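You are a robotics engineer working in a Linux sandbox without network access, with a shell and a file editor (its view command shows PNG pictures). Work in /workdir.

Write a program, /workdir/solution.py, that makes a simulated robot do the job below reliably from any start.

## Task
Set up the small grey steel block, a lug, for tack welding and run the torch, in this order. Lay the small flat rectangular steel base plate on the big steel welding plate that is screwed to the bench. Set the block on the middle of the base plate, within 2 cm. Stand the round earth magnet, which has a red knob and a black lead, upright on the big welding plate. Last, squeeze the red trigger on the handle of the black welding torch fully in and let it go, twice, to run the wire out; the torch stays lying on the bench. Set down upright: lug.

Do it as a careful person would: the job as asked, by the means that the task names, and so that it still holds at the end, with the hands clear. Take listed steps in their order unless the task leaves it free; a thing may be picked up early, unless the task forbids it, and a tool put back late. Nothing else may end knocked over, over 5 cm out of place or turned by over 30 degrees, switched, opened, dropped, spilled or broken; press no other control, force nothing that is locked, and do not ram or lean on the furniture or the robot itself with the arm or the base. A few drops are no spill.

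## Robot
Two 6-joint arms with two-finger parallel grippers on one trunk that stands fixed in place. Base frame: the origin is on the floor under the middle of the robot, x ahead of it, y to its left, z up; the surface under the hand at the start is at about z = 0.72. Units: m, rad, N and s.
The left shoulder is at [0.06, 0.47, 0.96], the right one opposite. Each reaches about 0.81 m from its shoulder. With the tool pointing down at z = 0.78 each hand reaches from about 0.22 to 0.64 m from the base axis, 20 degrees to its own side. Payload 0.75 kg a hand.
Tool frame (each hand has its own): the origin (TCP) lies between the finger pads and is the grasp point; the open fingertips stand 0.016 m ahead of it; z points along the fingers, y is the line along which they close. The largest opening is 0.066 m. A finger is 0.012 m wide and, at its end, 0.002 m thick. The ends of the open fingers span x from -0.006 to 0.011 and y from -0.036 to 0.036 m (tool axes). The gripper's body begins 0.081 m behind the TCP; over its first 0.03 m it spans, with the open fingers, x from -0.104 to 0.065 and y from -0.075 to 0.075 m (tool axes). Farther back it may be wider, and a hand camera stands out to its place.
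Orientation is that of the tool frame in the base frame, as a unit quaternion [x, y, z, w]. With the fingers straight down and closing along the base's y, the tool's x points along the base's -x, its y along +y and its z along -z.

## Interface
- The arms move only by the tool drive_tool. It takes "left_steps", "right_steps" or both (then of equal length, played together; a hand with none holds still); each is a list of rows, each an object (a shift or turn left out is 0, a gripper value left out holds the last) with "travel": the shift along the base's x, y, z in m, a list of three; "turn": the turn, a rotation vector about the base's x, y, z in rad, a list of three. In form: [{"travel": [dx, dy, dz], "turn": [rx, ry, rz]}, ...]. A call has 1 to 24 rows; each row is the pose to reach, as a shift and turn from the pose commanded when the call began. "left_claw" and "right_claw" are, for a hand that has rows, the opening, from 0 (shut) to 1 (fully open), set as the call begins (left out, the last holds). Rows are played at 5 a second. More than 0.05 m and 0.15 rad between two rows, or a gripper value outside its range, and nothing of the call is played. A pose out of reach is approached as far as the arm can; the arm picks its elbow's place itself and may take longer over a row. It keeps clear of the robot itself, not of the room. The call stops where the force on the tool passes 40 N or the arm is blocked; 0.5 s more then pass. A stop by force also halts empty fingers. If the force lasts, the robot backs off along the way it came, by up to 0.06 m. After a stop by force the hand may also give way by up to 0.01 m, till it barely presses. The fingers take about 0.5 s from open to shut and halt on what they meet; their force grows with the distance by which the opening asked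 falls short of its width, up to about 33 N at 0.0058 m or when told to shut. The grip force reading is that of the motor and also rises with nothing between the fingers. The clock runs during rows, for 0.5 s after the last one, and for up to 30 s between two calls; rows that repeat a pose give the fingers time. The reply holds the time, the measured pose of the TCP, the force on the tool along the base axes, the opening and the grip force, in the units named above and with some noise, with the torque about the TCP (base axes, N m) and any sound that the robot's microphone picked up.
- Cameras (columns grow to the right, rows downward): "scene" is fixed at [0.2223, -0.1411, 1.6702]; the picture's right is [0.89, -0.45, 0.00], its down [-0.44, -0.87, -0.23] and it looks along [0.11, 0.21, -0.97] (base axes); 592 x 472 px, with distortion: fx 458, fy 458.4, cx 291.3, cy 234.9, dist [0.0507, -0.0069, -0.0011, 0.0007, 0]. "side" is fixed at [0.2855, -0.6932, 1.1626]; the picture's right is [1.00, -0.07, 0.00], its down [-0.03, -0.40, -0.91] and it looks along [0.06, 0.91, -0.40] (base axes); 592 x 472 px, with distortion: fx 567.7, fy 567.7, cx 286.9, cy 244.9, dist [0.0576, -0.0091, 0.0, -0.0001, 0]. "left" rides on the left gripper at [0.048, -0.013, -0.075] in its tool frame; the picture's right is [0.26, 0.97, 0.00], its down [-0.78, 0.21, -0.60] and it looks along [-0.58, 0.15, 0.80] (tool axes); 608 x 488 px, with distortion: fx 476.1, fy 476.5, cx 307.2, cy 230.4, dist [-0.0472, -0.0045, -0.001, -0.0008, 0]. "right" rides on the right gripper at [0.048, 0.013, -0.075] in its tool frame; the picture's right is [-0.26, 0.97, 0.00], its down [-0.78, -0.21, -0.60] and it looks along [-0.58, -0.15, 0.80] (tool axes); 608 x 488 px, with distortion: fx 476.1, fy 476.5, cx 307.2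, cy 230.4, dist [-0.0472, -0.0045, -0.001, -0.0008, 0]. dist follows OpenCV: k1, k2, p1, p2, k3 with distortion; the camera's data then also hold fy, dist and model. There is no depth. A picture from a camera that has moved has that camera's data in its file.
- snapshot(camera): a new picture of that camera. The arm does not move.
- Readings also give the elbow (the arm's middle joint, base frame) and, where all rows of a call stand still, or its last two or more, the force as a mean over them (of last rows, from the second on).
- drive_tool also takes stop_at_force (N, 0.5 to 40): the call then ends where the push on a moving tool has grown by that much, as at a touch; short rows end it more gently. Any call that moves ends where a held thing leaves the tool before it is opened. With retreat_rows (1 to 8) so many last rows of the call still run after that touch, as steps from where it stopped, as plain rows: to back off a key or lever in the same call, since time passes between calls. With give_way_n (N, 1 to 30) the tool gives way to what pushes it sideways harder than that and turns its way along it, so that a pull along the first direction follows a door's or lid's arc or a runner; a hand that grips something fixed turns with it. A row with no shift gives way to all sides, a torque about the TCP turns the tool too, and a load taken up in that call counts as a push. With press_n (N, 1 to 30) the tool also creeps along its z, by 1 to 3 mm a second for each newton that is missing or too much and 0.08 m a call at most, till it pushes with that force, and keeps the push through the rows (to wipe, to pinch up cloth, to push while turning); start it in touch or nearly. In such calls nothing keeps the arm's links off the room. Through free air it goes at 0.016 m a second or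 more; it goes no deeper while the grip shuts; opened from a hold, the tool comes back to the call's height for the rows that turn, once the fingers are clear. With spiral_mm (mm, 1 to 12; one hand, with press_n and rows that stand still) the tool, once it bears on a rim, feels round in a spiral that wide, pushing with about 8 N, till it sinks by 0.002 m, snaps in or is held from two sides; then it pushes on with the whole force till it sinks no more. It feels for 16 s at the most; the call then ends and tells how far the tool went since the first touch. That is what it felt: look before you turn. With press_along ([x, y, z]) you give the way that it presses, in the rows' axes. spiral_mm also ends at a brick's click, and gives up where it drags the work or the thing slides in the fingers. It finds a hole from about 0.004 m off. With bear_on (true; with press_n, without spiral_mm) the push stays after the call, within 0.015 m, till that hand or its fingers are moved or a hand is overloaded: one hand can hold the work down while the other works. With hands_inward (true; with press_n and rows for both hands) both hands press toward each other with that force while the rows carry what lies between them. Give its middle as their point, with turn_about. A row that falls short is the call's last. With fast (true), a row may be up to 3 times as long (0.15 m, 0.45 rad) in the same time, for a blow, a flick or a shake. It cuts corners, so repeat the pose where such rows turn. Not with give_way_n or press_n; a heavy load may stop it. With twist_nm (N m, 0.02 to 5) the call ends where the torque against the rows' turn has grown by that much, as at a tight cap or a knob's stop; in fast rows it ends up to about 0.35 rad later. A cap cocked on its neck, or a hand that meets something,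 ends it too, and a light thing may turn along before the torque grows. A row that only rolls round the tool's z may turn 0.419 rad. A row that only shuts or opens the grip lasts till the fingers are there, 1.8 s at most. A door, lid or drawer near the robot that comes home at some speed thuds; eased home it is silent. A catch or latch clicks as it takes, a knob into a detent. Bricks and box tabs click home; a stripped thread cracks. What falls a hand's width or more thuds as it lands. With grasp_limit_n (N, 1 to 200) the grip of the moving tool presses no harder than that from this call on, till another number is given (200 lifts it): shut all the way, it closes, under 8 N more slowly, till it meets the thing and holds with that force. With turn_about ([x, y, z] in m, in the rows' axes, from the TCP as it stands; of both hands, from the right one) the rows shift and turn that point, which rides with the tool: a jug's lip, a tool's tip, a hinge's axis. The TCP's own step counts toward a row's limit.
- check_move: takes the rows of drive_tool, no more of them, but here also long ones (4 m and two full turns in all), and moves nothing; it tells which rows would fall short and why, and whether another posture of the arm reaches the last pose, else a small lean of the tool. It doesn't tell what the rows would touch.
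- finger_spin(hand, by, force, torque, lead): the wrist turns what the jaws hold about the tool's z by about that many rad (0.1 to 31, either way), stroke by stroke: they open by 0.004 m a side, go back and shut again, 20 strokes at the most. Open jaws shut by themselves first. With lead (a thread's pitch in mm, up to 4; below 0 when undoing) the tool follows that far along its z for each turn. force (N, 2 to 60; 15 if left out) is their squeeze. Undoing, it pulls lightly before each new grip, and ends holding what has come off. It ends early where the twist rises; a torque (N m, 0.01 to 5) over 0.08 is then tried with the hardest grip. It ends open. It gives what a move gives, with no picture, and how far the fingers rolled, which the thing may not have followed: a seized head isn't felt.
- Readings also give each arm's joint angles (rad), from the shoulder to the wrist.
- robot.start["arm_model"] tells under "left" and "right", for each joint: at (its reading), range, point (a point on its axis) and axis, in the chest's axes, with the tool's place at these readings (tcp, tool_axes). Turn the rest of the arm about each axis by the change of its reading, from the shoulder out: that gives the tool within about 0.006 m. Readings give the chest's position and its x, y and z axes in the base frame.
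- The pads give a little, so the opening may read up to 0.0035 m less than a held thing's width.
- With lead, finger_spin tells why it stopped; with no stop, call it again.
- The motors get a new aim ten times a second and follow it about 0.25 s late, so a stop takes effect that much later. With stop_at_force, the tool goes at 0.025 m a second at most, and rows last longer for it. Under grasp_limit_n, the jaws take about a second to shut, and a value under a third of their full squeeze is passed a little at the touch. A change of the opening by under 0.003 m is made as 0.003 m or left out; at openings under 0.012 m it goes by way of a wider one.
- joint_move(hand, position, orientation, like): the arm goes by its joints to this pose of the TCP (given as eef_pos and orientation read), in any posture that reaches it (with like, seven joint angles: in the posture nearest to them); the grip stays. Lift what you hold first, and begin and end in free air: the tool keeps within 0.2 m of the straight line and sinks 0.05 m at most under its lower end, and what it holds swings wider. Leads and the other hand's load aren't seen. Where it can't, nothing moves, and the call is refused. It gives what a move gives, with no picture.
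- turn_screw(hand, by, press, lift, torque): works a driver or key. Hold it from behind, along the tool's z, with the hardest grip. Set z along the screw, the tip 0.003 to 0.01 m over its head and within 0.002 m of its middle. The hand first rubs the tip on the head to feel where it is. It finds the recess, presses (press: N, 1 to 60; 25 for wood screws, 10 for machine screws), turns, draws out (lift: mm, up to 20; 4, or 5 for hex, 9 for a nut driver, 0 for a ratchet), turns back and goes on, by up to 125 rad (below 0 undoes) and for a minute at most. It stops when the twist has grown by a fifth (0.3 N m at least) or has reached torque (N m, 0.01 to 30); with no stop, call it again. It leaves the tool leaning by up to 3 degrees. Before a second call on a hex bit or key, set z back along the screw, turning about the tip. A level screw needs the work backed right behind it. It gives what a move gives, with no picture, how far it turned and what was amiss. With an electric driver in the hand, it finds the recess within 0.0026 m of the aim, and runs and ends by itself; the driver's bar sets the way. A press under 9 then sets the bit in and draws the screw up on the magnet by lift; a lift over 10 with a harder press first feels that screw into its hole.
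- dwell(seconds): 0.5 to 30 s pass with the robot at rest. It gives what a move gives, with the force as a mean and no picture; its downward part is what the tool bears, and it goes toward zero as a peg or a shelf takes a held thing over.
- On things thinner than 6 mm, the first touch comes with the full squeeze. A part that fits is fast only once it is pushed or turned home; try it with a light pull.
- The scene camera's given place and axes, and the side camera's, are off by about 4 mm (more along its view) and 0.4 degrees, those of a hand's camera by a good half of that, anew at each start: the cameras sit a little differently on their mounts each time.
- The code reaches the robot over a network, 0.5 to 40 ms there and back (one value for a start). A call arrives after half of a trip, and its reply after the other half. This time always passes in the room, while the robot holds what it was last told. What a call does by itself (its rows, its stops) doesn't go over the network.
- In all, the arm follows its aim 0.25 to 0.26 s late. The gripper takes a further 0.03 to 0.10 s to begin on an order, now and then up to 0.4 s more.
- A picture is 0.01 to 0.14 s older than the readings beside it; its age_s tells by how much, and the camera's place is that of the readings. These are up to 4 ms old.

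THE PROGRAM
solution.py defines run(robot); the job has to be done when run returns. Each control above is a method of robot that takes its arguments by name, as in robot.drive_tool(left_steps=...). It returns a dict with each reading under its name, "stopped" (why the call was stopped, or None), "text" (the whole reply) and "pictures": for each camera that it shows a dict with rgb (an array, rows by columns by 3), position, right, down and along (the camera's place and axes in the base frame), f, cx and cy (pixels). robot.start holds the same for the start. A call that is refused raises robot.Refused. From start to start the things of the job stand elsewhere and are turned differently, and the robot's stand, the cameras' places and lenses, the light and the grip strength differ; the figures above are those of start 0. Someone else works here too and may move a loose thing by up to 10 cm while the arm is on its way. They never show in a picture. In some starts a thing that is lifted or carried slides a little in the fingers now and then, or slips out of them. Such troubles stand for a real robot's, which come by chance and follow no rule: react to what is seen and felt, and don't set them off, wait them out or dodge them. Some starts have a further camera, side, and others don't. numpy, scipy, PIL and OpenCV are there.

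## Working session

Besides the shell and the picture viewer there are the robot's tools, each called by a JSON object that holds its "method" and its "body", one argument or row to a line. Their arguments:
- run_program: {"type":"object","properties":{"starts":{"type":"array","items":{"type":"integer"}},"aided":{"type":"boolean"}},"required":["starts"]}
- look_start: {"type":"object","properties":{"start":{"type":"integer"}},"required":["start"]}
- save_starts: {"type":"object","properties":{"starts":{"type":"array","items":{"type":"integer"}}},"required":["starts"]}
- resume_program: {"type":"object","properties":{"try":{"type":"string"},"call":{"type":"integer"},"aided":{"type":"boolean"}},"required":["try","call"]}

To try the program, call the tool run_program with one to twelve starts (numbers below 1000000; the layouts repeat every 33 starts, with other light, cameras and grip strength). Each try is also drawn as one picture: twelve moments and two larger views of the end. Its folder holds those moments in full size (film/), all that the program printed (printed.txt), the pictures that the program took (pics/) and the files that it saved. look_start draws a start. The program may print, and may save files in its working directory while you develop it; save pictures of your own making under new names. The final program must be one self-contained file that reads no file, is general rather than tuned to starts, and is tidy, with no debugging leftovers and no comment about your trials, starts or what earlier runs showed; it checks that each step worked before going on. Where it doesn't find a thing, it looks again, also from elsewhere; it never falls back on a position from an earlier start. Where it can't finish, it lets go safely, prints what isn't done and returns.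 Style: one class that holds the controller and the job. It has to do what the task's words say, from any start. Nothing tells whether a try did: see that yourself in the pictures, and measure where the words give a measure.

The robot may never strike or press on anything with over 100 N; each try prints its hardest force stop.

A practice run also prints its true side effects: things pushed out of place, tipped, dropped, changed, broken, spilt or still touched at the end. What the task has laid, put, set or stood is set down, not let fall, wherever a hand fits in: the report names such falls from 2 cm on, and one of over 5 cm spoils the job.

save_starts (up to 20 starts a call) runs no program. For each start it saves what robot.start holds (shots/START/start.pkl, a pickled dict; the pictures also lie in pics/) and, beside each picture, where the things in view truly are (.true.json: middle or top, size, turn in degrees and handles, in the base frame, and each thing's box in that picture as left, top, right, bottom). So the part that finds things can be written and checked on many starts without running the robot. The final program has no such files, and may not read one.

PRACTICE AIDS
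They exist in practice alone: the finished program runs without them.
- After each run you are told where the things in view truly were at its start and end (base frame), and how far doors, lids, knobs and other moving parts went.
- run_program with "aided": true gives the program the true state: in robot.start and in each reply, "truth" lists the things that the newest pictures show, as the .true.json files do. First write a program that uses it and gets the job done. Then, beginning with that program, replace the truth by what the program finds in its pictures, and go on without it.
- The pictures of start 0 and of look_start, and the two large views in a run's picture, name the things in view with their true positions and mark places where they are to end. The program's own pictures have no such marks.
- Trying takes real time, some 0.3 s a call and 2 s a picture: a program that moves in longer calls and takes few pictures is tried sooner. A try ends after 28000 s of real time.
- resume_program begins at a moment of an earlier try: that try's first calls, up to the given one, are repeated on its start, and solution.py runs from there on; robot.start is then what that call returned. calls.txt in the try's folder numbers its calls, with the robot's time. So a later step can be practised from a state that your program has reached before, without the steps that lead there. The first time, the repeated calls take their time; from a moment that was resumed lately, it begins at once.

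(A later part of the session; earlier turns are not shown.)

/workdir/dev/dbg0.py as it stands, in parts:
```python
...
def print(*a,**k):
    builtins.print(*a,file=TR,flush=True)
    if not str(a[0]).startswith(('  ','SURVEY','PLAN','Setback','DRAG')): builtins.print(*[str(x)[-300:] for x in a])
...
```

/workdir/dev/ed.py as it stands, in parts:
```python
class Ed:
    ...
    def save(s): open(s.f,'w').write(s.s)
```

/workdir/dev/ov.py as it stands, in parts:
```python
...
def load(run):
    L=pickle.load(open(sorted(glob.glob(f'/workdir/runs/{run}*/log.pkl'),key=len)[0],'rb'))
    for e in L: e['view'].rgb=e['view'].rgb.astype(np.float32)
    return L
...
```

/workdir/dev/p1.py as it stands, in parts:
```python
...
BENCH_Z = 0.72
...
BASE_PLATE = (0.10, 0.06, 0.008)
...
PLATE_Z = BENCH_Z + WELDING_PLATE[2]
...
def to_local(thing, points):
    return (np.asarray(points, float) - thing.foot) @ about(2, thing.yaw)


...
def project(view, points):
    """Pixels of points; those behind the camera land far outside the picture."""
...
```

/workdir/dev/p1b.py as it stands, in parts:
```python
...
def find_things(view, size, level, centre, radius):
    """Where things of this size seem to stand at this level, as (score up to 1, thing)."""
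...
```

{"method": "run_program", "body": {
  "starts": [66,46,65,62,45],
  "aided": true
}}

```text
start 66: the program ran to its end; ended at 489 s after 193 calls; force stops 0; side effects: none; picture: runs/036_start66/film.png
truly, at the start (base frame, m): steel base plate middle [0.292, 0.04, 0.724], turned 98.0 degrees; welding plate top [0.55, 0.24, 0.732], turned -90.0 degrees; steel lug middle [0.308, 0.267, 0.735], turned 147.0 degrees; steel base plate top top [0.292, 0.04, 0.728], turned 98.0 degrees; earth magnet middle [0.577, -0.094, 0.743], turned 29.0 degrees; torch trigger middle [0.444, -0.206, 0.735], slid to -0.0 (shut 0.0, open 0.005); welding torch middle [0.435, -0.186, 0.735], turned -90.0 degrees; drive wheel middle [0.65, -0.165, 0.85], turned to 0.0 degrees (shut 0.0, open 360.0); bench grinder start button middle [0.572, -0.249, 0.765], slid to -0.0 (shut 0.0, open 0.005); bench grinder stop button middle [0.572, -0.293, 0.765], slid to -0.0 (shut 0.0, open 0.005); earth lead middle [0.565, -0.267, 0.736]; pliers middle [0.552, 0.477, 0.728], turned 5.0 degrees; quench pot middle [0.785, -0.075, 0.773], turned -90.0 degrees; welder power switch middle [0.529, -0.556, 0.841], turned to 90.0 degrees (shut 0.0, open 90.0)
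truly, at the end (base frame, m): steel base plate middle [0.486, 0.304, 0.736], turned 102.0 degrees; welding plate top [0.55, 0.24, 0.732], turned -90.0 degrees; steel lug middle [0.486, 0.304, 0.755], turned -28.0 degrees; steel base plate top top [0.486, 0.304, 0.74], turned 102.0 degrees; earth magnet middle [0.577, -0.094, 0.743], turned 29.0 degrees; torch trigger middle [0.444, -0.206, 0.735], slid to -0.0 (shut 0.0, open 0.005)
truly, parts that move: torch trigger slides from 0 (shut) to 5 (open) mm: -0 at the start, -0 to -0 on the way, -0 at the end; drive wheel turns from 0 (shut) to 360 (open) degrees: 0 at the start, 0 to 0 on the way, 0 at the end; bench grinder start button slides from 0 (shut) to 5 (open) mm: -0 at the start, -0 to -0 on the way, -0 at the end; bench grinder stop button slides from 0 (shut) to 5 (open) mm: -0 at the start, -0 to -0 on the way, -0 at the end; welder power switch turns from 0 (shut) to 90 (open) degrees: 90 at the start, 90 to 90 on the way, 90 at the end
TOPPLE 0 bench
TOPPLE 0 bench
TOPPLE 0 bench
TOPPLED at call 74
The job is done.
real 571 calls 193 clock 488.9

start 46: the program ran to its end; ended at 954 s after 300 calls; force stops 4, the hardest at 40 N; side effects: none; picture: runs/036_start46/film.png
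truly, at the start (base frame, m): steel base plate middle [0.285, -0.126, 0.724], turned -15.0 degrees; welding plate top [0.55, 0.24, 0.732], turned -90.0 degrees; steel lug middle [0.345, 0.262, 0.735], turned -109.0 degrees; steel base plate top top [0.285, -0.126, 0.728], turned -15.0 degrees; earth magnet middle [0.553, 0.005, 0.743], turned 6.0 degrees; torch trigger middle [0.444, -0.207, 0.735], slid to -0.0 (shut 0.0, open 0.005); welding torch middle [0.435, -0.186, 0.735], turned -90.0 degrees; bench grinder start button middle [0.572, -0.249, 0.765], slid to -0.0 (shut 0.0, open 0.005); drive wheel middle [0.65, -0.165, 0.85], turned to 0.0 degrees (shut 0.0, open 360.0); bench grinder stop button middle [0.572, -0.293, 0.765], slid to -0.0 (shut 0.0, open 0.005); earth lead middle [0.577, -0.324, 0.727]; welder power switch middle [0.529, -0.556, 0.841], turned to 90.0 degrees (shut 0.0, open 90.0)
truly, at the end (base frame, m): steel base plate middle [0.486, 0.312, 0.736], turned -49.0 degrees; welding plate top [0.55, 0.24, 0.732], turned -90.0 degrees; steel lug middle [0.49, 0.314, 0.755], turned -110.0 degrees; steel base plate top top [0.486, 0.312, 0.74], turned -49.0 degrees; earth magnet middle [0.553, 0.005, 0.743], turned 6.0 degrees; torch trigger middle [0.444, -0.207, 0.735], slid to -0.0 (shut 0.0, open 0.005)
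truly, parts that move: torch trigger slides from 0 (shut) to 5 (open) mm: -0 at the start, -0 to -0 on the way, -0 at the end; bench grinder start button slides from 0 (shut) to 5 (open) mm: -0 at the start, -0 to -0 on the way, -0 at the end; drive wheel turns from 0 (shut) to 360 (open) degrees: 0 at the start, 0 to 0 on the way, 0 at the end; bench grinder stop button slides from 0 (shut) to 5 (open) mm: -0 at the start, -0 to -0 on the way, -0 at the end; welder power switch turns from 0 (shut) to 90 (open) degrees: 90 at the start, 90 to 90 on the way, 90 at the end; bench scale tare button slides from 0 (shut) to 2 (open) mm: -0 at the start, -0 to -0 on the way, -0 at the end
The job is done.
real 942 calls 300 clock 953.8

start 65: the program ran to its end; ended at 649 s after 205 calls; force stops 0; side effects: none; picture: runs/036_start65/film.png
truly, at the start (base frame, m): steel base plate middle [0.347, 0.022, 0.724], turned 41.0 degrees; welding plate top [0.6, 0.19, 0.732], turned -90.0 degrees; steel lug middle [0.427, 0.219, 0.735], turned 29.0 degrees; steel base plate top top [0.347, 0.022, 0.728], turned 41.0 degrees; earth magnet middle [0.581, -0.082, 0.743], turned -93.0 degrees; torch trigger middle [0.494, -0.257, 0.735], slid to -0.0 (shut 0.0, open 0.005); welding torch middle [0.485, -0.236, 0.735], turned -90.0 degrees; drive wheel middle [0.7, -0.215, 0.85], turned to 0.0 degrees (shut 0.0, open 360.0); bench grinder start button middle [0.622, -0.299, 0.765], slid to -0.0 (shut 0.0, open 0.005); bench grinder stop button middle [0.622, -0.343, 0.765], slid to -0.0 (shut 0.0, open 0.005); earth lead middle [0.564, -0.404, 0.739]
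truly, at the end (base frame, m): steel base plate middle [0.538, 0.283, 0.736], turned 44.0 degrees; welding plate top [0.6, 0.19, 0.732], turned -90.0 degrees; steel lug middle [0.545, 0.277, 0.755], turned 163.0 degrees; steel base plate top top [0.538, 0.283, 0.74], turned 44.0 degrees; earth magnet middle [0.581, -0.082, 0.743], turned -93.0 degrees; torch trigger middle [0.494, -0.257, 0.735], slid to -0.0 (shut 0.0, open 0.005)
truly, parts that move: torch trigger slides from 0 (shut) to 5 (open) mm: -0 at the start, -0 to -0 on the way, -0 at the end; drive wheel turns from 0 (shut) to 360 (open) degrees: 0 at the start, 0 to 0 on the way, 0 at the end; bench grinder start button slides from 0 (shut) to 5 (open) mm: -0 at the start, -0 to -0 on the way, -0 at the end; bench grinder stop button slides from 0 (shut) to 5 (open) mm: -0 at the start, -0 to -0 on the way, -0 at the end
TOPPLE 0 W
TOPPLED at call 62
The job is done.
real 645 calls 205 clock 648.7

start 62: the program ran to its end; ended at 830 s after 289 calls; force stops 0; side effects: none; picture: runs/036_start62/film.png
truly, at the start (base frame, m): steel base plate middle [0.251, 0.06, 0.724], turned 97.0 degrees; welding plate top [0.6, 0.29, 0.732], turned -90.0 degrees; steel lug middle [0.249, 0.191, 0.735], turned -171.0 degrees; steel base plate top top [0.251, 0.06, 0.728], turned 97.0 degrees; earth magnet middle [0.587, 0.02, 0.743], turned 121.0 degrees; torch trigger middle [0.494, -0.157, 0.735], slid to -0.0 (shut 0.0, open 0.005); welding torch middle [0.485, -0.136, 0.735], turned -90.0 degrees; pliers middle [0.602, 0.527, 0.728], turned 5.0 degrees; bench grinder start button middle [0.622, -0.199, 0.765], slid to -0.0 (shut 0.0, open 0.005)
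truly, at the end (base frame, m): steel base plate middle [0.539, 0.358, 0.736], turned 103.0 degrees; welding plate top [0.6, 0.29, 0.732], turned -90.0 degrees; steel lug middle [0.536, 0.365, 0.755], turned 123.0 degrees; steel base plate top top [0.539, 0.358, 0.74], turned 103.0 degrees; earth magnet middle [0.587, 0.02, 0.743], turned 121.0 degrees; torch trigger middle [0.494, -0.157, 0.735], slid to -0.0 (shut 0.0, open 0.005)
truly, parts that move: torch trigger slides from 0 (shut) to 5 (open) mm: -0 at the start, -0 to -0 on the way, -0 at the end; bench grinder start button slides from 0 (shut) to 5 (open) mm: -0 at the start, -0 to -0 on the way, -0 at the end; bench grinder stop button slides from 0 (shut) to 5 (open) mm: -0 at the start, -0 to -0 on the way, -0 at the end; drive wheel turns from 0 (shut) to 360 (open) degrees: 0 at the start, 0 to 0 on the way, 0 at the end; bench scale tare button slides from 0 (shut) to 2 (open) mm: -0 at the start, -0 to -0 on the way, -0 at the end
TOPPLE 1 W
TOPPLE 1 W
TOPPLED at call 109
The job is done.
real 850 calls 289 clock 830.4

start 45: the program ran to its end; ended at 3916 s after 953 calls; force stops 0; side effects: none; picture: runs/036_start45/film.png
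truly, at the start (base frame, m): steel base plate middle [0.417, -0.311, 0.724], turned 9.0 degrees; welding plate top [0.7, -0.361, 0.732], turned -135.0 degrees; steel lug middle [0.417, -0.1, 0.735], turned 157.0 degrees; steel base plate top top [0.417, -0.311, 0.728], turned 9.0 degrees; earth magnet middle [0.483, -0.552, 0.743], turned 61.0 degrees; torch trigger middle [0.309, -0.601, 0.735], slid to -0.0 (shut 0.0, open 0.005); welding torch middle [0.318, -0.581, 0.735], turned -135.0 degrees; earth lead middle [0.326, -0.675, 0.753]; drive wheel middle [0.484, -0.718, 0.85], turned to 0.0 degrees (shut 0.0, open 360.0); bench grinder start button middle [0.37, -0.722, 0.765], slid to -0.0 (shut 0.0, open 0.005); bench grinder stop button middle [0.339, -0.753, 0.765], slid to -0.0 (shut 0.0, open 0.005)
truly, at the end (base frame, m): steel base plate middle [0.555, -0.282, 0.732], turned -118.0 degrees; welding plate top [0.7, -0.361, 0.732], turned -135.0 degrees; steel lug middle [0.417, -0.1, 0.735], turned 157.0 degrees; steel base plate top top [0.555, -0.281, 0.736], turned -118.0 degrees; earth magnet middle [0.483, -0.552, 0.743], turned 61.0 degrees; torch trigger middle [0.309, -0.601, 0.735], slid to -0.0 (shut 0.0, open 0.005)
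truly, parts that move: torch trigger slides from 0 (shut) to 5 (open) mm: -0 at the start, -0 to -0 on the way, -0 at the end; drive wheel turns from 0 (shut) to 360 (open) degrees: 0 at the start, 0 to 0 on the way, 0 at the end; bench grinder start button slides from 0 (shut) to 5 (open) mm: -0 at the start, -0 to -0 on the way, -0 at the end; bench grinder stop button slides from 0 (shut) to 5 (open) mm: -0 at the start, -0 to -0 on the way, -0 at the end; bench scale tare button slides from 0 (shut) to 2 (open) mm: -0 at the start, -0 to -0 on the way, -0 at the end; welder power switch turns from 0 (shut) to 90 (open) degrees: 90 at the start, 90 to 90 on the way, 90 at the end; current dial turns from -60 (shut) to 60 (open) degrees: 0 at the start, 0 to 0 on the way, 0 at the end; trigger mode switch turns from 0 (shut) to 90 (open) degrees: 0 at the start, 0 to 0 on the way, 0 at the end
Not done: laying the base plate on the welding plate; setting the lug on the middle of the base plate.
real 2929 calls 953 clock 3915.9
```

```bash
cd /workdir/dev; for s in 66 65 46 62; do echo == $s; grep -E "top |Setback|^PLAN|TOPPLE" /workdir/runs/036_start$s/trace.txt | cut -c1-110 | sed -E 's/steel //; s/ +/ /g' | tr '\n' ';' ; echo; done
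```

```text
== 66
PLAN base plate left cost -0.2 turn 180 lean 0 goal (484.5,300.7,732) 100.0;TOPPLE 0 bench;PLAN lug left cost 1.9 turn 270 lean -30 goal (302.1,259.8,720) -190.0; top 1.0 [0. 0. 1.];Setback the hand does not see the thing as it was; top 1.0 [0. 0. 1.];TOPPLE 0 bench;PLAN lug left cost inf turn 90 lean -30 goal (230.0,314.3,720) 120.0; top 0.99 [0. 0. 1.]; top 0.99 [0. 0. 1.];Setback something is in the way of the left hand; top 0.99 [0. 0. 1.];TOPPLE 0 bench;PLAN lug left cost 4.7 turn 270 lean -30 goal (233.3,318.2,720) -70.0; top 1.0 [0. 0. 1.]; top 0.99 [0. 0. 1.];TOPPLED at call 74;PLAN lug left cost 5.5 turn 270 lean -20 goal (340.0,250.0,720) -210.0;PLAN lug left cost 3.3 turn 90 lean -30 goal (340.0,250.0,720) 150.0; top -0.09 [-0. -0. -1.];PLAN lug left cost 3.1 turn 270 lean -30 goal (340.0,250.0,720) -210.0; top -0.13 [-0. -0. -1.]; top -0.12 [-0. -0. -1.];PLAN lug left cost 3.3 turn 270 lean -30 goal (340.0,250.0,720) -210.0; top 0.98 [0. 0. 1.];PLAN lug left cost 0.0 turn 180 lean 0 goal (480.5,295.7,740) 150.0; top 0.99 [0. 0. 1.]; top 0.99 [0. 0. 1.]; top 0.98 [0. 0. 1.];
== 65
PLAN base plate left cost 1.1 turn 180 lean 0 goal (533.5,282.5,732) 40.0;TOPPLE 0 W;PLAN lug left cost 4.1 turn 270 lean 50 goal (523.6,175.8,732) -170.0; top 1.0 [0. 0. 1.]; top 1.0 [0. 0. 1.];TOPPLED at call 62;PLAN lug left cost 5.7 turn 270 lean -20 goal (370.0,190.0,720) -200.0;PLAN lug left cost 3.2 turn 90 lean -30 goal (370.0,190.0,720) 160.0; top -0.22 [-0. -0. -1.];PLAN lug left cost 3.0 turn 90 lean -30 goal (370.0,190.0,720) 160.0; top -0.2 [-0. -0. -1.]; top -0.18 [-0. -0. -1.];PLAN lug left cost 3.2 turn 90 lean -30 goal (370.0,190.0,720) 160.0; top 0.8 [0. 0. 1.];PLAN lug left cost 0.2 turn 180 lean 0 goal (532.4,277.9,740) 160.0; top 0.75 [0. 0. 1.];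 top 0.75 [0. 0. 1.]; top 0.78 [0. 0. 1.];
== 46
PLAN base plate right cost 2.3 turn 180 lean 0 goal (280.0,-20.0,720) 130.0;Setback the right hand stopped in row 1 (right hand): the force on the tool passed its limit at 40 N (the read; top 1.0 [0. 0. 1.];PLAN base plate right cost 2.3 turn 180 lean 0 goal (280.0,-20.0,720) 130.0;Setback the right hand stopped in row 1 (right hand): the force on the tool passed its limit at 40 N (the read;PLAN base plate right cost 2.3 turn 180 lean 0 goal (280.0,-20.0,720) 130.0;Setback the right hand stopped in row 1 (right hand): the force on the tool passed its limit at 40 N (the read;PLAN base plate right cost 2.3 turn 180 lean 0 goal (280.0,-20.0,720) 130.0;Setback the right hand stopped in row 1 (right hand): the force on the tool passed its limit at 40 N (the read; top 1.0 [0. 0. 1.];PLAN base plate right cost 2.3 turn 180 lean 0 goal (280.0,-20.0,720) 130.0; top 0.98 [0. 0. 1.];PLAN base plate left cost 0.4 turn 180 lean 10 goal (489.0,307.8,732) 130.0;Setback the left hand stopped in row 19 (left hand): the held thing left the tool; the commanded pose is now t;PLAN base plate left cost 0.4 turn 180 lean 10 goal (489.0,307.8,732) 130.0;Setback the left hand stopped in row 5 (left hand): the held thing left the tool; the commanded pose is now th;PLAN base plate left cost 0.3 turn 180 lean 0 goal (489.0,307.8,732) 130.0;Setback the left hand stopped in row 3 (left hand): the held thing left the tool; the commanded pose is now th; top 0.94 [0. 0. 1.];PLAN lug left cost 0.0 turn 180 lean 0 goal (484.4,310.3,740) 70.0; top 0.98 [0. 0. 1.]; top 0.97 [0. 0. 1.]; top 0.95 [0. 0. 1.];
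== 62
PLAN base plate left cost 0.4 turn 180 lean 0 goal (538.0,354.7,732) 100.0;Setback the left hand stopped in row 12 (left hand): the held thing left the tool; the commanded pose is now t; top 1.0 [0. 0. 1.];PLAN base plate left cost 0.4 turn 180 lean 0 goal (538.0,354.7,732) 100.0; top 1.0 [0. 0. 1.];TOPPLE 1 W;PLAN lug left cost 1.1 turn 0 lean -30 goal (528.8,254.1,732) 40.0; top 0.97 [0. 0. 1.]; top 0.97 [0. 0. 1.];Setback the left hand stopped in row 6 (left hand): the held thing left the tool; the commanded pose is now th;TOPPLE 1 W;PLAN lug left cost 1.1 turn 0 lean -30 goal (528.8,251.2,732) 40.0;TOPPLED at call 109;PLAN lug left cost 4.4 turn 180 lean -30 goal (370.0,250.0,720) -120.0;PLAN lug left cost 3.5 turn 270 lean -30 goal (370.0,250.0,720) -230.0; top 0.97 [0. 0. 1.];Setback: the hand does not see the thing as it was.;PLAN lug left cost 5.0 turn 270 lean -30 goal (370.0,250.0,720) -230.0; top 0.98 [0. 0. 1.];Setback: the hand does not see the thing as it was.;PLAN lug left cost 5.4 turn 270 lean 0 goal (340.0,220.0,720) 60.0; top 0.96 [0. 0. 1.];PLAN lug left cost 0.0 turn 180 lean 0 goal (537.1,351.3,740) 60.0; top 0.96 [0. 0. 1.]; top 0.96 [0. 0. 1.];Setback: the left hand stopped in row 6 (left hand): the held thing left the tool; the commanded pose is now t;PLAN lug left cost 3.5 turn 270 lean -30 goal (370.0,220.0,720) -240.0; top -0.13 [-0. -0. -1.];PLAN lug left cost 3.0 turn 270 lean -30 goal (370.0,220.0,720) -240.0; top -0.14 [-0. -0. -1.]; top -0.12 [-0. -0. -1.];PLAN lug left cost 3.2 turn 270 lean -30 goal (370.0,220.0,720) -240.0; top 0.97 [0. 0. 1.];PLAN lug left cost 0.0 turn 180 lean 0 goal (537.5,348.3,740) 120.0; top 0.96 [0. 0. 1.]; top 0.96 [0. 0. 1.]; top 0.93 [0. 0. 1.];
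```

```bash
cd /workdir/dev; python tr.py 036_start45 0 75 s | cut -c1-130
```

```text
8 l 0,210,970 -103,0 d0,2,-8 F-5,-12,1 e1.98 w66
9 r 0,-210,970 103,0 d-0,-0,-2 F-2,12,1 e1.96 w66
SURVEY #10 torch trigger (329,-619,720) 226.0 0.79/-1.06 (303,-594,720) 46.0
SURVEY #10 earth magnet (487,-559,720) 0.0 0.89/0.00 []
SURVEY #10 steel base plate (425,-317,720) 7.5 0.98/0.47 (759,-177,732) 172.5
SURVEY #10 steel lug (424,-106,720) 165.0 0.69/0.00 []
SURVEY #11 torch trigger (337,-611,720) 226.0 0.59/-1.05 (471,-550,720) 47.1
SURVEY #11 earth magnet (486,-558,720) 0.0 0.89/0.00 []
SURVEY #11 steel base plate (425,-317,720) 7.5 0.98/0.52 (749,-167,732) 172.5
SURVEY #11 steel lug (424,-106,720) 165.0 0.72/0.27 (330,-139,720) 60.0
PLAN steel base plate right cost 2.7 turn 0 lean -10 goal (627,-356,732) 220.0
13 r 422,-318,824 7,-10 d0,0,1 F-10,-3,1 e1.56 w66
#14 sight (425,-317,720) 7.5 -> (417,-308,720) 8.6 share 1.00 tilt [-0.9 0.1 0. ] rise 2.8
15 r 428,-307,764 9,-10 d-0,-0,0 F-12,-6,6 e1.53 w66
#16 sight (417,-308,720) 8.6 -> (417,-310,720) 8.6 share 1.00 tilt [-1.3 0.3 0. ] rise 1.6
17 r 426,-309,752 9,-10 d1,0,-0 F3,2,6 e1.54 w66
18 r 423,-309,733 9,-10 d1,-0,4 F-6,-4,14 e1.55 w66 T
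#19 fingers 0.0 w 59.7 grip 23.8 at (424,-309,737) 8.4 -9.8
20 r 424,-310,779 8,-10 d-3,-1,-4 F1,0,-13 e1.56 w60
21 r 623,-361,778 220,-10 d-73,50,12 F10,3,0 e1.15 w0
Setback the right hand stopped in row 21 (right hand): the held thing left the tool; the commanded pose is now the measured one
22 r 550,-311,792 -86,-10 d-2,-1,-5 F4,2,-7 e1.17 w0 T
#23 fingers 1.0 w 65.8 grip 0.1 at (549,-312,788) -85.9 -9.6
25 r 549,-313,848 -86,-10 d-1,-2,-3 F12,3,-5 e1.12 w66
28 r 0,-210,970 103,0 d-1,1,-3 F-3,12,0 e1.96 w66
SURVEY #29 torch trigger (336,-612,720) 226.0 0.73/-0.96 (503,-562,720) 270.5
SURVEY #29 earth magnet (488,-558,720) 0.0 0.90/0.00 []
SURVEY #29 steel base plate None 0.53/0.44 (517,-419,732) 97.5
31 r 421,-292,841 280,-10 d-1,0,-1 F-10,-4,2 e1.70 w66
#32 sight (425,-317,720) 7.5 -> None None tilt [0. 0. 0.] rise 0.0
33 r 400,-321,841 10,-10 d1,0,1 F-13,-4,0 e1.64 w66
#34 sight (425,-317,720) 7.5 -> None None tilt [0. 0. 0.] rise 0.0
SURVEY inspect (425,-317,720) 7.5
SURVEY #35 steel base plate None 0.45/0.40 (489,-428,732) 67.5
38 r 469,-347,1015 300,-10 d-1,-1,-0 F-3,-1,1 e1.18 w66
SURVEY #39 steel base plate [ 500. -400.] None 0.48/0.43 (518,-405,732) 112.5
42 r 492,-242,1018 260,-30 d-0,-0,-1 F-1,-2,3 e1.24 w66
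SURVEY #43 steel base plate [ 500. -200.] (569,-314,732) 0.0 0.71/0.55 (538,-298,720) 105.0
46 r 570,-310,856 250,-20 d1,-1,2 F-1,-0,3 e1.18 w66
#47 sight (569,-314,732) 0.0 -> (503,-282,732) -16.0 share 0.51 tilt [ 0.1 0.2 -0. ] rise -0.9
SURVEY inspect (569,-314,732) 0.0 ('(503,-282,732) -16.0', (0, 0.06, 0.008), None)
SURVEY #47 steel lug (424,-106,720) 165.0 0.68/0.18 (527,-339,720) 135.0
50 r 424,-103,844 280,-20 d-1,1,1 F15,12,-3 e1.28 w66
top 1.0 [0. 0. 1.]
#51 sight (424,-106,720) 165.0 -> (416,-97,720) 156.8 share 0.67 tilt [-0. 0.3 -0. ] rise 1.1
SURVEY inspect (424,-106,720) 165.0 ('(416,-97,720) 156.8', (0.04, 0.02, 0.03), array([-134, 153.8]))
DRAG False
PLAN steel base plate right cost 4.8 turn 180 lean -10 goal (627,-356,732) -10.0
53 r 507,-283,836 164,-10 d0,0,-0 F16,8,-4 e1.40 w66
#54 sight (503,-282,732) -16.0 -> (539,-295,732) -36.9 share 0.50 tilt [-0.3 0.2 -0. ] rise -0.2
55 r 531,-289,776 143,-10 d-0,0,-2 F-15,-6,5 e1.28 w66
#56 sight (539,-295,732) -36.9 -> (542,-297,732) -35.7 share 0.56 tilt [-0.2 0.5 0. ] rise -1.7
57 r 535,-293,764 144,-10 d0,0,0 F-14,-5,4 e1.26 w66
58 r 537,-294,745 144,-10 d1,1,1 F-9,-3,5 e1.25 w66 T
#59 fingers 0.0 w 0.0 grip 18.1 at (538,-294,744) 144.7 -10.2
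Setback the fingers shut to 0.0 m
#60 fingers 1.0 w 65.9 grip 0.1 at (538,-294,745) 144.8 -10.0
61 r 538,-295,805 145,-10 d1,0,3 F0,-0,-8 e1.24 w66
63 r 0,-210,970 103,0 d-1,-0,-2 F-2,13,0 e1.96 w66
SURVEY #64 torch trigger (329,-618,720) 226.0 0.97/-0.97 (303,-593,720) 46.0
SURVEY #64 earth magnet (486,-558,720) 0.0 0.86/0.00 []
SURVEY #64 steel base plate (502,-248,720) 105.0 0.98/0.46 (522,-417,732) 90.0
SURVEY #64 steel lug (424,-106,720) 165.0 0.65/0.29 (292,-183,720) 75.0
67 r 428,-109,844 150,-20 d1,-0,1 F-4,-5,3 e1.16 w66
top 1.0 [0. 0. 1.]
#68 sight (424,-106,720) 165.0 -> (414,-98,720) 156.6 share 0.86 tilt [ 0. -0.6 0. ] rise 2.6
SURVEY inspect (424,-106,720) 165.0 ('(414,-98,720) 156.6', (0.04, 0.02, 0.03), array([167, 46.2]))
PLAN steel base plate right cost 2.4 turn 180 lean -10 goal (627,-356,732) 40.0
```

```bash
cd /workdir/dev; python tr.py 036_start45 | cut -c1-170 | head -70; python tr.py 036_start45 69 100 s| cut -c1-130
```

```text
PLAN steel base plate right cost 2.7 turn 0 lean -10 goal (627,-356,732) 220.0
    21 r 623,-361,778 220,-10 d-73,50,12 F10,3,0 e1.15 w0 Setback the right hand stopped in row 21 (right hand): the held thing left the tool; the commanded pose is now t
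DRAG False
PLAN steel base plate right cost 4.8 turn 180 lean -10 goal (627,-356,732) -10.0
    #59 fingers 0.0 w 0.0 grip 18.1 at (538,-294,744) 144.7 -10.2 Setback the fingers shut to 0.0 m
PLAN steel base plate right cost 2.4 turn 180 lean -10 goal (627,-356,732) 40.0
    85 r 497,-246,780 -78,-10 d2,2,-1 F7,3,0 e1.28 w0 Setback the right hand stopped in row 6 (right hand): the held thing left the tool; the commanded pose is now the me
PLAN steel base plate right cost 2.4 turn 180 lean -10 goal (627,-356,732) 40.0
    112 r 623,-361,778 220,-10 d-43,56,13 F9,4,0 e1.07 w0 Setback the right hand stopped in row 24 (right hand): the held thing left the tool; the commanded pose is now t
    SURVEY #169 steel base plate [280. 400.] None 0.00/0.00 [] Setback the base plate is nowhere to be seen
    #212 sight (684,-217,732) 90.0 -> None None tilt [ 0.1 -0.3 0. ] rise 7.5 Setback the hand does not see the thing as it was
    SURVEY #256 steel base plate [280. 400.] None 0.51/0.33 (514,313,720) 0.0 Setback the base plate is nowhere to be seen
DRAG False
PLAN steel base plate left cost 6.2 turn 180 lean 0 goal (310,40,720) 40.0
    #305 sight (477,118,720) 43.4 -> None None tilt [0. 0. 0.] rise 0.0 Setback the hand does not see the thing as it was
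    SURVEY #358 steel base plate [ 280. -400.] None 0.47/0.33 (475,-397,732) 90.0 Setback: the base plate is nowhere to be seen.
DRAG False
PLAN steel base plate left cost 7.0 turn 180 lean 0 goal (310,40,720) 50.0
    #377 sight (491,124,720) 47.3 -> None None tilt [0. 0. 0.] rise 0.0 Setback: the hand does not see the thing as it was.
DRAG False
PLAN steel base plate left cost 7.3 turn 0 lean 0 goal (310,40,720) 50.0
    #411 sight (507,141,720) 46.4 -> None None tilt [0. 0. 0.] rise 0.0 Setback: the hand does not see the thing as it was.
DRAG False
PLAN steel base plate left cost 7.6 turn 180 lean 0 goal (310,40,720) 50.0
    #436 sight (501,137,720) 46.3 -> None None tilt [0. 0. 0.] rise 0.0 Setback: the hand does not see the thing as it was.
DRAG False
PLAN steel base plate left cost 8.6 turn 0 lean 10 goal (310,40,720) 40.0
    #467 sight (503,132,720) 46.4 -> None None tilt [0. 0. 0.] rise 0.0 Setback: the hand does not see the thing as it was.
DRAG False
PLAN steel base plate left cost 8.4 turn 180 lean 0 goal (310,40,720) 50.0
    #499 sight (520,148,720) 45.8 -> None None tilt [0. 0. 0.] rise 0.0 Setback: the hand does not see the thing as it was.
DRAG False
PLAN steel base plate left cost 9.0 turn 0 lean 10 goal (310,40,720) 40.0
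    #532 sight (546,175,720) 46.0 -> None None tilt [0. 0. 0.] rise 0.0 Setback: the hand does not see the thing as it was.
DRAG False
PLAN steel base plate left cost 6.9 turn 180 lean 0 goal (310,40,720) 50.0
    #556 sight (533,186,720) 47.6 -> None None tilt [0. 0. 0.] rise 0.0 Setback: the hand does not see the thing as it was.
DRAG False
PLAN steel base plate left cost 8.3 turn 0 lean 10 goal (310,40,720) 40.0
    #579 sight (521,155,720) 45.6 -> None None tilt [0. 0. 0.] rise 0.0 Setback: the hand does not see the thing as it was.
DRAG False
PLAN steel base plate left cost 9.3 turn 180 lean -10 goal (310,40,720) 50.0
    #612 sight (566,201,720) 46.1 -> None None tilt [0. 0. 0.] rise 0.0 Setback: the hand does not see the thing as it was.
DRAG False
PLAN steel base plate left cost 7.6 turn 0 lean 10 goal (310,40,720) 40.0
    #633 sight (550,205,720) 48.7 -> None None tilt [0. 0. 0.] rise 0.0 Setback: the hand does not see the thing as it was.
DRAG False
PLAN steel base plate left cost 8.7 turn 180 lean -10 goal (310,10,720) -90.0
    #667 sight (541,174,720) 42.7 -> None None tilt [0. 0. 0.] rise 0.0 Setback: the hand does not see the thing as it was.
DRAG False
PLAN steel base plate left cost 6.7 turn 180 lean -10 goal (310,10,720) -90.0
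    #698 sight (537,206,720) 20.9 -> None share 0.44 tilt [-0. 0.1 0. ] rise 0.2 Setback: the hand does not see the thing as it was.
DRAG False
PLAN steel base plate left cost 10.1 turn 0 lean 10 goal (310,40,720) 40.0
    #741 sight (561,196,720) 46.2 -> None None tilt [0. 0. 0.] rise 0.0 Setback: the hand does not see the thing as it was.
DRAG False
PLAN steel base plate right cost 7.1 turn 180 lean -20 goal (648,-378,732) 30.0
    #815 sight (664,-550,732) 12.6 -> None None tilt [-0.2 1.3 0. ] rise 0.3 Setback: the hand does not see the thing as it was.
DRAG False
PLAN steel base plate right cost 7.5 turn 0 lean 20 goal (648,-378,732) 0.0
    #841 fingers 0.0 w 0.0 grip 18.9 at (667,-552,746) 12.6 20.3 Setback: the fingers shut to 0.0 m.
DRAG False
PLAN steel base plate right cost 8.5 turn 0 lean 20 goal (648,-378,732) 0.0
    #868 fingers 0.0 w 0.0 grip 18.7 at (667,-548,748) 2.9 20.1 Setback: the fingers shut to 0.0 m.
DRAG False
PLAN steel base plate right cost 8.4 turn 180 lean -20 goal (648,-378,732) -10.0
    #904 sight (656,-550,732) 2.0 -> None None tilt [1. 0.5 0. ] rise 2.0 Setback: the hand does not see the thing as it was.
DRAG False
PLAN steel base plate right cost 9.6 turn 0 lean 20 goal (648,-378,732) 10.0
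    #940 fingers 0.0 w 0.0 grip 18.6 at (670,-555,746) 19.6 20.0 Setback: the fingers shut to 0.0 m.
78 r 501,-245,824 285,-10 d0,-1,2 F5,2,-7 e1.24 w66
#79 sight (502,-248,720) 105.0 -> (494,-239,720) 102.3 share 1.00 tilt [-0.5 0.5 0. ] rise 1.6
80 r 497,-251,764 282,-10 d-0,1,-1 F4,1,4 e1.31 w66
#81 sight (494,-239,720) 102.3 -> (494,-241,720) 102.0 share 1.00 tilt [-0.9 1.1 0. ] rise 0.2
82 r 497,-250,752 282,-10 d-0,-0,-1 F-3,-0,4 e1.31 w66
83 r 496,-247,733 282,-10 d0,-0,4 F-18,-9,14 e1.30 w66 T
#84 fingers 0.0 w 59.7 grip 24.2 at (497,-246,737) -77.6 -10.1
85 r 497,-246,780 -78,-10 d2,2,-1 F7,3,0 e1.28 w0
Setback the right hand stopped in row 6 (right hand): the held thing left the tool; the commanded pose is now the measured one
86 r 499,-245,781 -78,-10 d-1,0,-0 F-11,-5,-1 e1.28 w0 T
#87 fingers 1.0 w 65.9 grip 0.1 at (498,-244,781) -77.9 -10.2
88 r 498,-244,841 -78,-10 d-2,-1,-3 F-1,-1,-9 e1.26 w66
90 r 0,-210,970 103,0 d-0,1,-1 F-2,13,0 e1.95 w66
SURVEY #91 torch trigger (329,-619,720) 226.0 0.78/-1.12 (303,-594,720) 46.0
SURVEY #91 earth magnet (487,-558,720) 0.0 0.90/0.00 []
SURVEY #91 steel base plate (501,-245,720) 105.0 0.98/0.48 (519,-408,732) 90.0
SURVEY #91 steel lug (424,-106,720) 165.0 0.68/0.29 (186,-280,720) 90.0
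93 r 424,-153,835 90,0 d1,-0,3 F-12,-11,0 e1.26 w66
top 0.95 [0. 0. 1.]
#94 sight (424,-106,720) 165.0 -> (417,-94,720) 157.6 share 1.00 tilt [ 0.9 -1.8 0. ] rise -0.2
SURVEY inspect (424,-106,720) 165.0 ('(417,-94,720) 157.6', (0.04, 0.02, 0.03), array([167, 41.6]))
PLAN steel base plate right cost 2.4 turn 180 lean -10 goal (627,-356,732) 40.0
```

View /workdir/runs/036_start45/film.png

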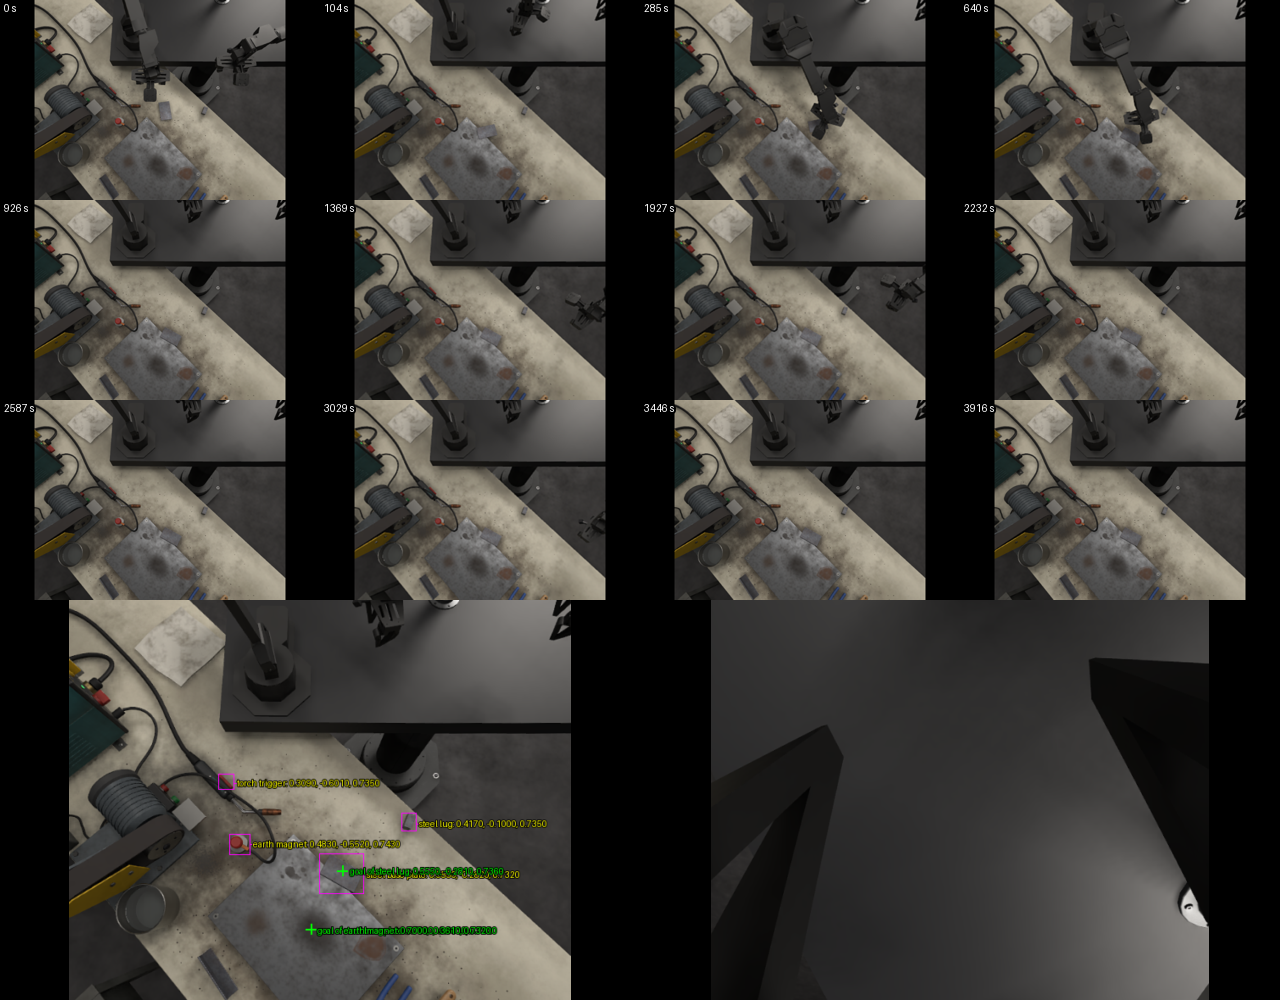

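```bash
cd /workdir/dev; python tr.py 036_start46 8 60 | cut -c1-130 | head -50; grep -m1 "Setback" /workdir/runs/036_start46/trace.txt; sed -n 10,16p /workdir/runs/036_start46/calls.txt | cut -c1-400
```

```text
8 r 292,-141,764 344,0 d-1,-0,0 F0,3,5 e1.69 w66
#9 sight (288,-139,720) 163.5 -> (289,-134,720) 163.8 share 0.99 tilt [ 2.5 -1. 0. ] rise 2.2
10 r 294,-135,752 344,0 d1,0,-0 F-8,-13,5 e1.66 w66
11 r 294,-135,733 344,0 d-1,0,6 F-12,-17,21 e1.66 w66 T
Setback the right hand stopped in row 1 (right hand): the force on the tool passed its limit at 40 N (the readings are from after 
#13 fingers 1.0 w 66.0 grip 0.0 at (292,-134,738) -16.3 -0.3
14 r 293,-135,799 -16,-0 d-2,-2,-3 F-2,-1,-9 e1.67 w66
15 r 0,-210,970 103,0 d0,-1,-2 F-1,12,-1 e1.96 w66
17 l 338,286,841 280,-10 d0,-0,-1 F-10,6,3 e1.83 w66
top 1.0 [0. 0. 1.]
#18 sight (342,260,720) 75.0 -> (347,251,720) 70.4 (0.04, 0.02, 0.03) share 1.00 tilt [-0.2 0.4 -0. ] rise 2.0
DRAG False
PLAN steel base plate right cost 2.3 turn 180 lean 0 goal (280,-20,720) 130.0
19 l 0,210,970 -103,0 d-1,1,1 F-2,-10,-1 e1.96 w66
20 r 266,-123,821 345,0 d1,1,3 F1,3,7 e1.66 w66
#21 sight (286,-128,720) 165.0 -> (288,-141,720) 163.5 share 0.96 tilt [0.8 0.2 0. ] rise 1.7
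22 r 292,-143,764 344,0 d-0,1,-0 F0,2,6 e1.69 w66
#23 sight (288,-141,720) 163.5 -> (289,-135,720) 163.7 share 0.97 tilt [ 2.5 -0.8 0. ] rise 1.7
24 r 293,-136,752 344,0 d1,-0,0 F-6,-12,5 e1.67 w66
25 r 293,-136,733 344,0 d0,-1,6 F-8,-13,20 e1.67 w66 T
Setback the right hand stopped in row 1 (right hand): the force on the tool passed its limit at 40 N (the readings are from after 
#27 fingers 1.0 w 66.0 grip 0.0 at (292,-138,738) -16.1 -0.0
28 r 293,-138,799 -16,-0 d-0,-2,-3 F0,-1,-9 e1.68 w66
29 r 0,-210,970 103,0 d-0,0,-2 F-2,13,-1 e1.95 w66
31 l 324,277,841 320,-10 d-1,-0,-3 F-9,5,3 e1.82 w66
#32 sight (342,260,720) 75.0 -> None share 0.18 tilt [0. 0. 0.] rise 0.0
34 l 356,239,841 120,-10 d2,2,0 F12,-7,-4 e1.90 w66
#35 sight (342,260,720) 75.0 -> (352,253,720) 71.1 share 0.59 tilt [0.1 0.1 0. ] rise -7.3
DRAG False
PLAN steel base plate right cost 2.3 turn 180 lean 0 goal (280,-20,720) 130.0
37 l 0,210,970 -103,0 d-1,-1,-0 F1,-2,-7 e1.95 w66
38 r 265,-126,821 345,0 d-1,-0,3 F2,3,6 e1.68 w66
#39 sight (285,-131,720) 165.0 -> (287,-144,720) 163.6 share 0.94 tilt [0.2 0.3 0. ] rise 1.6
40 r 292,-145,764 344,0 d0,-1,-0 F2,4,6 e1.71 w66
#41 sight (287,-144,720) 163.6 -> (288,-136,720) 163.9 share 0.99 tilt [ 2.5 -0.8 0. ] rise 2.4
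42 r 293,-138,752 344,0 d1,3,-1 F-4,-4,5 e1.66 w66
#43 sight (288,-136,720) 163.9 -> (288,-136,720) 163.9 share 0.97 tilt [ 2.9 -0.9 0. ] rise 1.3
44 r 292,-138,752 344,0 d0,-2,1 F9,12,-10 e1.68 w66
#45 sight (288,-136,720) 163.9 -> (289,-136,720) 163.7 share 0.97 tilt [ 2.9 -0.9 0. ] rise 1.5
46 r 293,-138,752 344,0 d-1,1,-0 F-8,-12,4 e1.67 w66
47 r 293,-138,733 344,0 d-1,-0,5 F-15,-17,22 e1.67 w66 T
Setback the right hand stopped in row 1 (right hand): the force on the tool passed its limit at 40 N (the readings are from after 
#49 fingers 1.0 w 66.0 grip 0.0 at (292,-139,738) -16.3 -0.2
50 r 292,-139,798 -16,-0 d-2,-2,-2 F-1,0,-9 e1.68 w66
51 r 0,-210,970 103,0 d1,-0,-3 F-3,15,-1 e1.97 w66
53 l 321,274,841 330,-10 d1,1,-3 F-11,6,3 e1.82 w66
#54 sight (342,260,720) 75.0 -> (344,255,720) 70.7 share 0.58 tilt [-0.2 0.2 0. ] rise -6.4
DRAG False
PLAN steel base plate right cost 2.3 turn 180 lean 0 goal (280,-20,720) 130.0
55 l 0,210,970 -103,0 d-2,0,-1 F-0,-8,-3 e1.95 w66
Setback the right hand stopped in row 1 (right hand): the force on the tool passed its limit at 40 N (the readings are from after the stop); the commanded pose is now the measured one
10 35.8 s drive_tool
11 37.5 s drive_tool
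12 38.3 s drive_tool
13 39.8 s drive_tool
14 42.0 s drive_tool
15 47.5 s drive_tool
16 47.5 s snapshot
```

```bash
cd /workdir/dev; cat > t50.py <<'E'
import pickle
exec(''.join(open('/workdir/dev/'+f).read() for f in ('p1.py','p1b.py','p2.py')))
from PIL import Image
L=pickle.load(open('/workdir/runs/036_start45/log.pkl','rb'))
ims=[]
for e in L:
    if e['cam']=='scene' and e['n'] in (29,64) or (e['cam']=='scene' and 112<e['n']<125) or (e['cam']=='scene' and 170<e['n']<260):
        v=e['view']; v.rgb=v.rgb.astype(np.float32); W=e['plate']
        c=project(v,np.array([0.55,-0.28,0.73])).astype(int)
        ims.append(cv2.resize(v.rgb[c[1]-50:c[1]+50,c[0]-50:c[0]+50].astype(np.uint8),None,fx=3,fy=3,interpolation=cv2.INTER_CUBIC))
        for level in (BENCH_Z,PLATE_Z):
            f=sorted(find_things(v,BASE_PLATE,level,(0.55,-0.28),0.2),key=lambda p:-p[0])[:3]
            print(e['n'],level,[(round(s,2),(t.foot[:2]*1000).round().tolist(),round(np.degrees(t.yaw)),(to_local(W,t.foot)[:2]*1000).round().tolist()) for s,t in f])
        T=e['T']['steel base plate']; print('   true',T['centre'],T['yaw'],T.get('tilt'))
Image.fromarray(np.hstack(ims[:4])).save('/workdir/view/a.png')
E
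python t50.py
```

```text
29 0.72 [(0.54, [535.0, -306.0], 105, [69.0, -171.0]), (0.52, [535.0, -306.0], 112, [70.0, -172.0]), (0.52, [535.0, -306.0], 98, [69.0, -171.0])]
29 0.732 [(0.96, [535.0, -306.0], 105, [69.0, -171.0]), (0.95, [532.0, -307.0], 112, [72.0, -173.0]), (0.94, [541.0, -305.0], 98, [65.0, -167.0])]
   true [0.53, -0.302, 0.733] -76.0 9
64 0.72 [(0.98, [501.0, -247.0], 105, [52.0, -238.0]), (0.98, [500.0, -247.0], 98, [52.0, -237.0]), (0.98, [501.0, -248.0], 112, [53.0, -236.0])]
64 0.732 [(1.0, [501.0, -250.0], 105, [53.0, -235.0]), (1.0, [504.0, -250.0], 98, [52.0, -233.0]), (1.0, [504.0, -247.0], 112, [50.0, -235.0])]
   true [0.495, -0.242, 0.724] -78.0 0
120 0.72 [(0.5, [558.0, -285.0], 60, [38.0, -170.0]), (0.49, [559.0, -283.0], 53, [36.0, -171.0]), (0.47, [558.0, -283.0], 68, [37.0, -171.0])]
120 0.732 [(0.85, [558.0, -285.0], 60, [38.0, -170.0]), (0.82, [561.0, -281.0], 53, [33.0, -171.0]), (0.82, [556.0, -289.0], 68, [43.0, -169.0])]
   true [0.555, -0.282, 0.732] -118.0 11
172 0.72 [(0.51, [558.0, -285.0], 60, [38.0, -170.0]), (0.49, [561.0, -285.0], 53, [36.0, -168.0]), (0.48, [558.0, -283.0], 68, [37.0, -171.0])]
172 0.732 [(0.89, [557.0, -291.0], 60, [43.0, -166.0]), (0.86, [556.0, -289.0], 68, [43.0, -169.0]), (0.83, [558.0, -290.0], 53, [42.0, -167.0])]
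   true [0.555, -0.282, 0.732] -118.0 11
215 0.72 [(0.52, [558.0, -285.0], 60, [38.0, -170.0]), (0.52, [559.0, -283.0], 53, [36.0, -171.0]), (0.49, [558.0, -283.0], 68, [37.0, -171.0])]
215 0.732 [(0.92, [560.0, -286.0], 60, [37.0, -168.0]), (0.9, [560.0, -287.0], 53, [39.0, -167.0]), (0.89, [562.0, -282.0], 68, [33.0, -169.0])]
   true [0.555, -0.282, 0.732] -118.0 11
258 0.72 [(0.52, [558.0, -285.0], 60, [38.0, -170.0]), (0.5, [559.0, -283.0], 53, [36.0, -171.0]), (0.5, [558.0, -283.0], 68, [37.0, -171.0])]
258 0.732 [(0.91, [559.0, -289.0], 60, [40.0, -167.0]), (0.9, [556.0, -289.0], 68, [43.0, -169.0]), (0.87, [559.0, -279.0], 75, [33.0, -173.0])]
   true [0.555, -0.282, 0.732] -118.0 11
```

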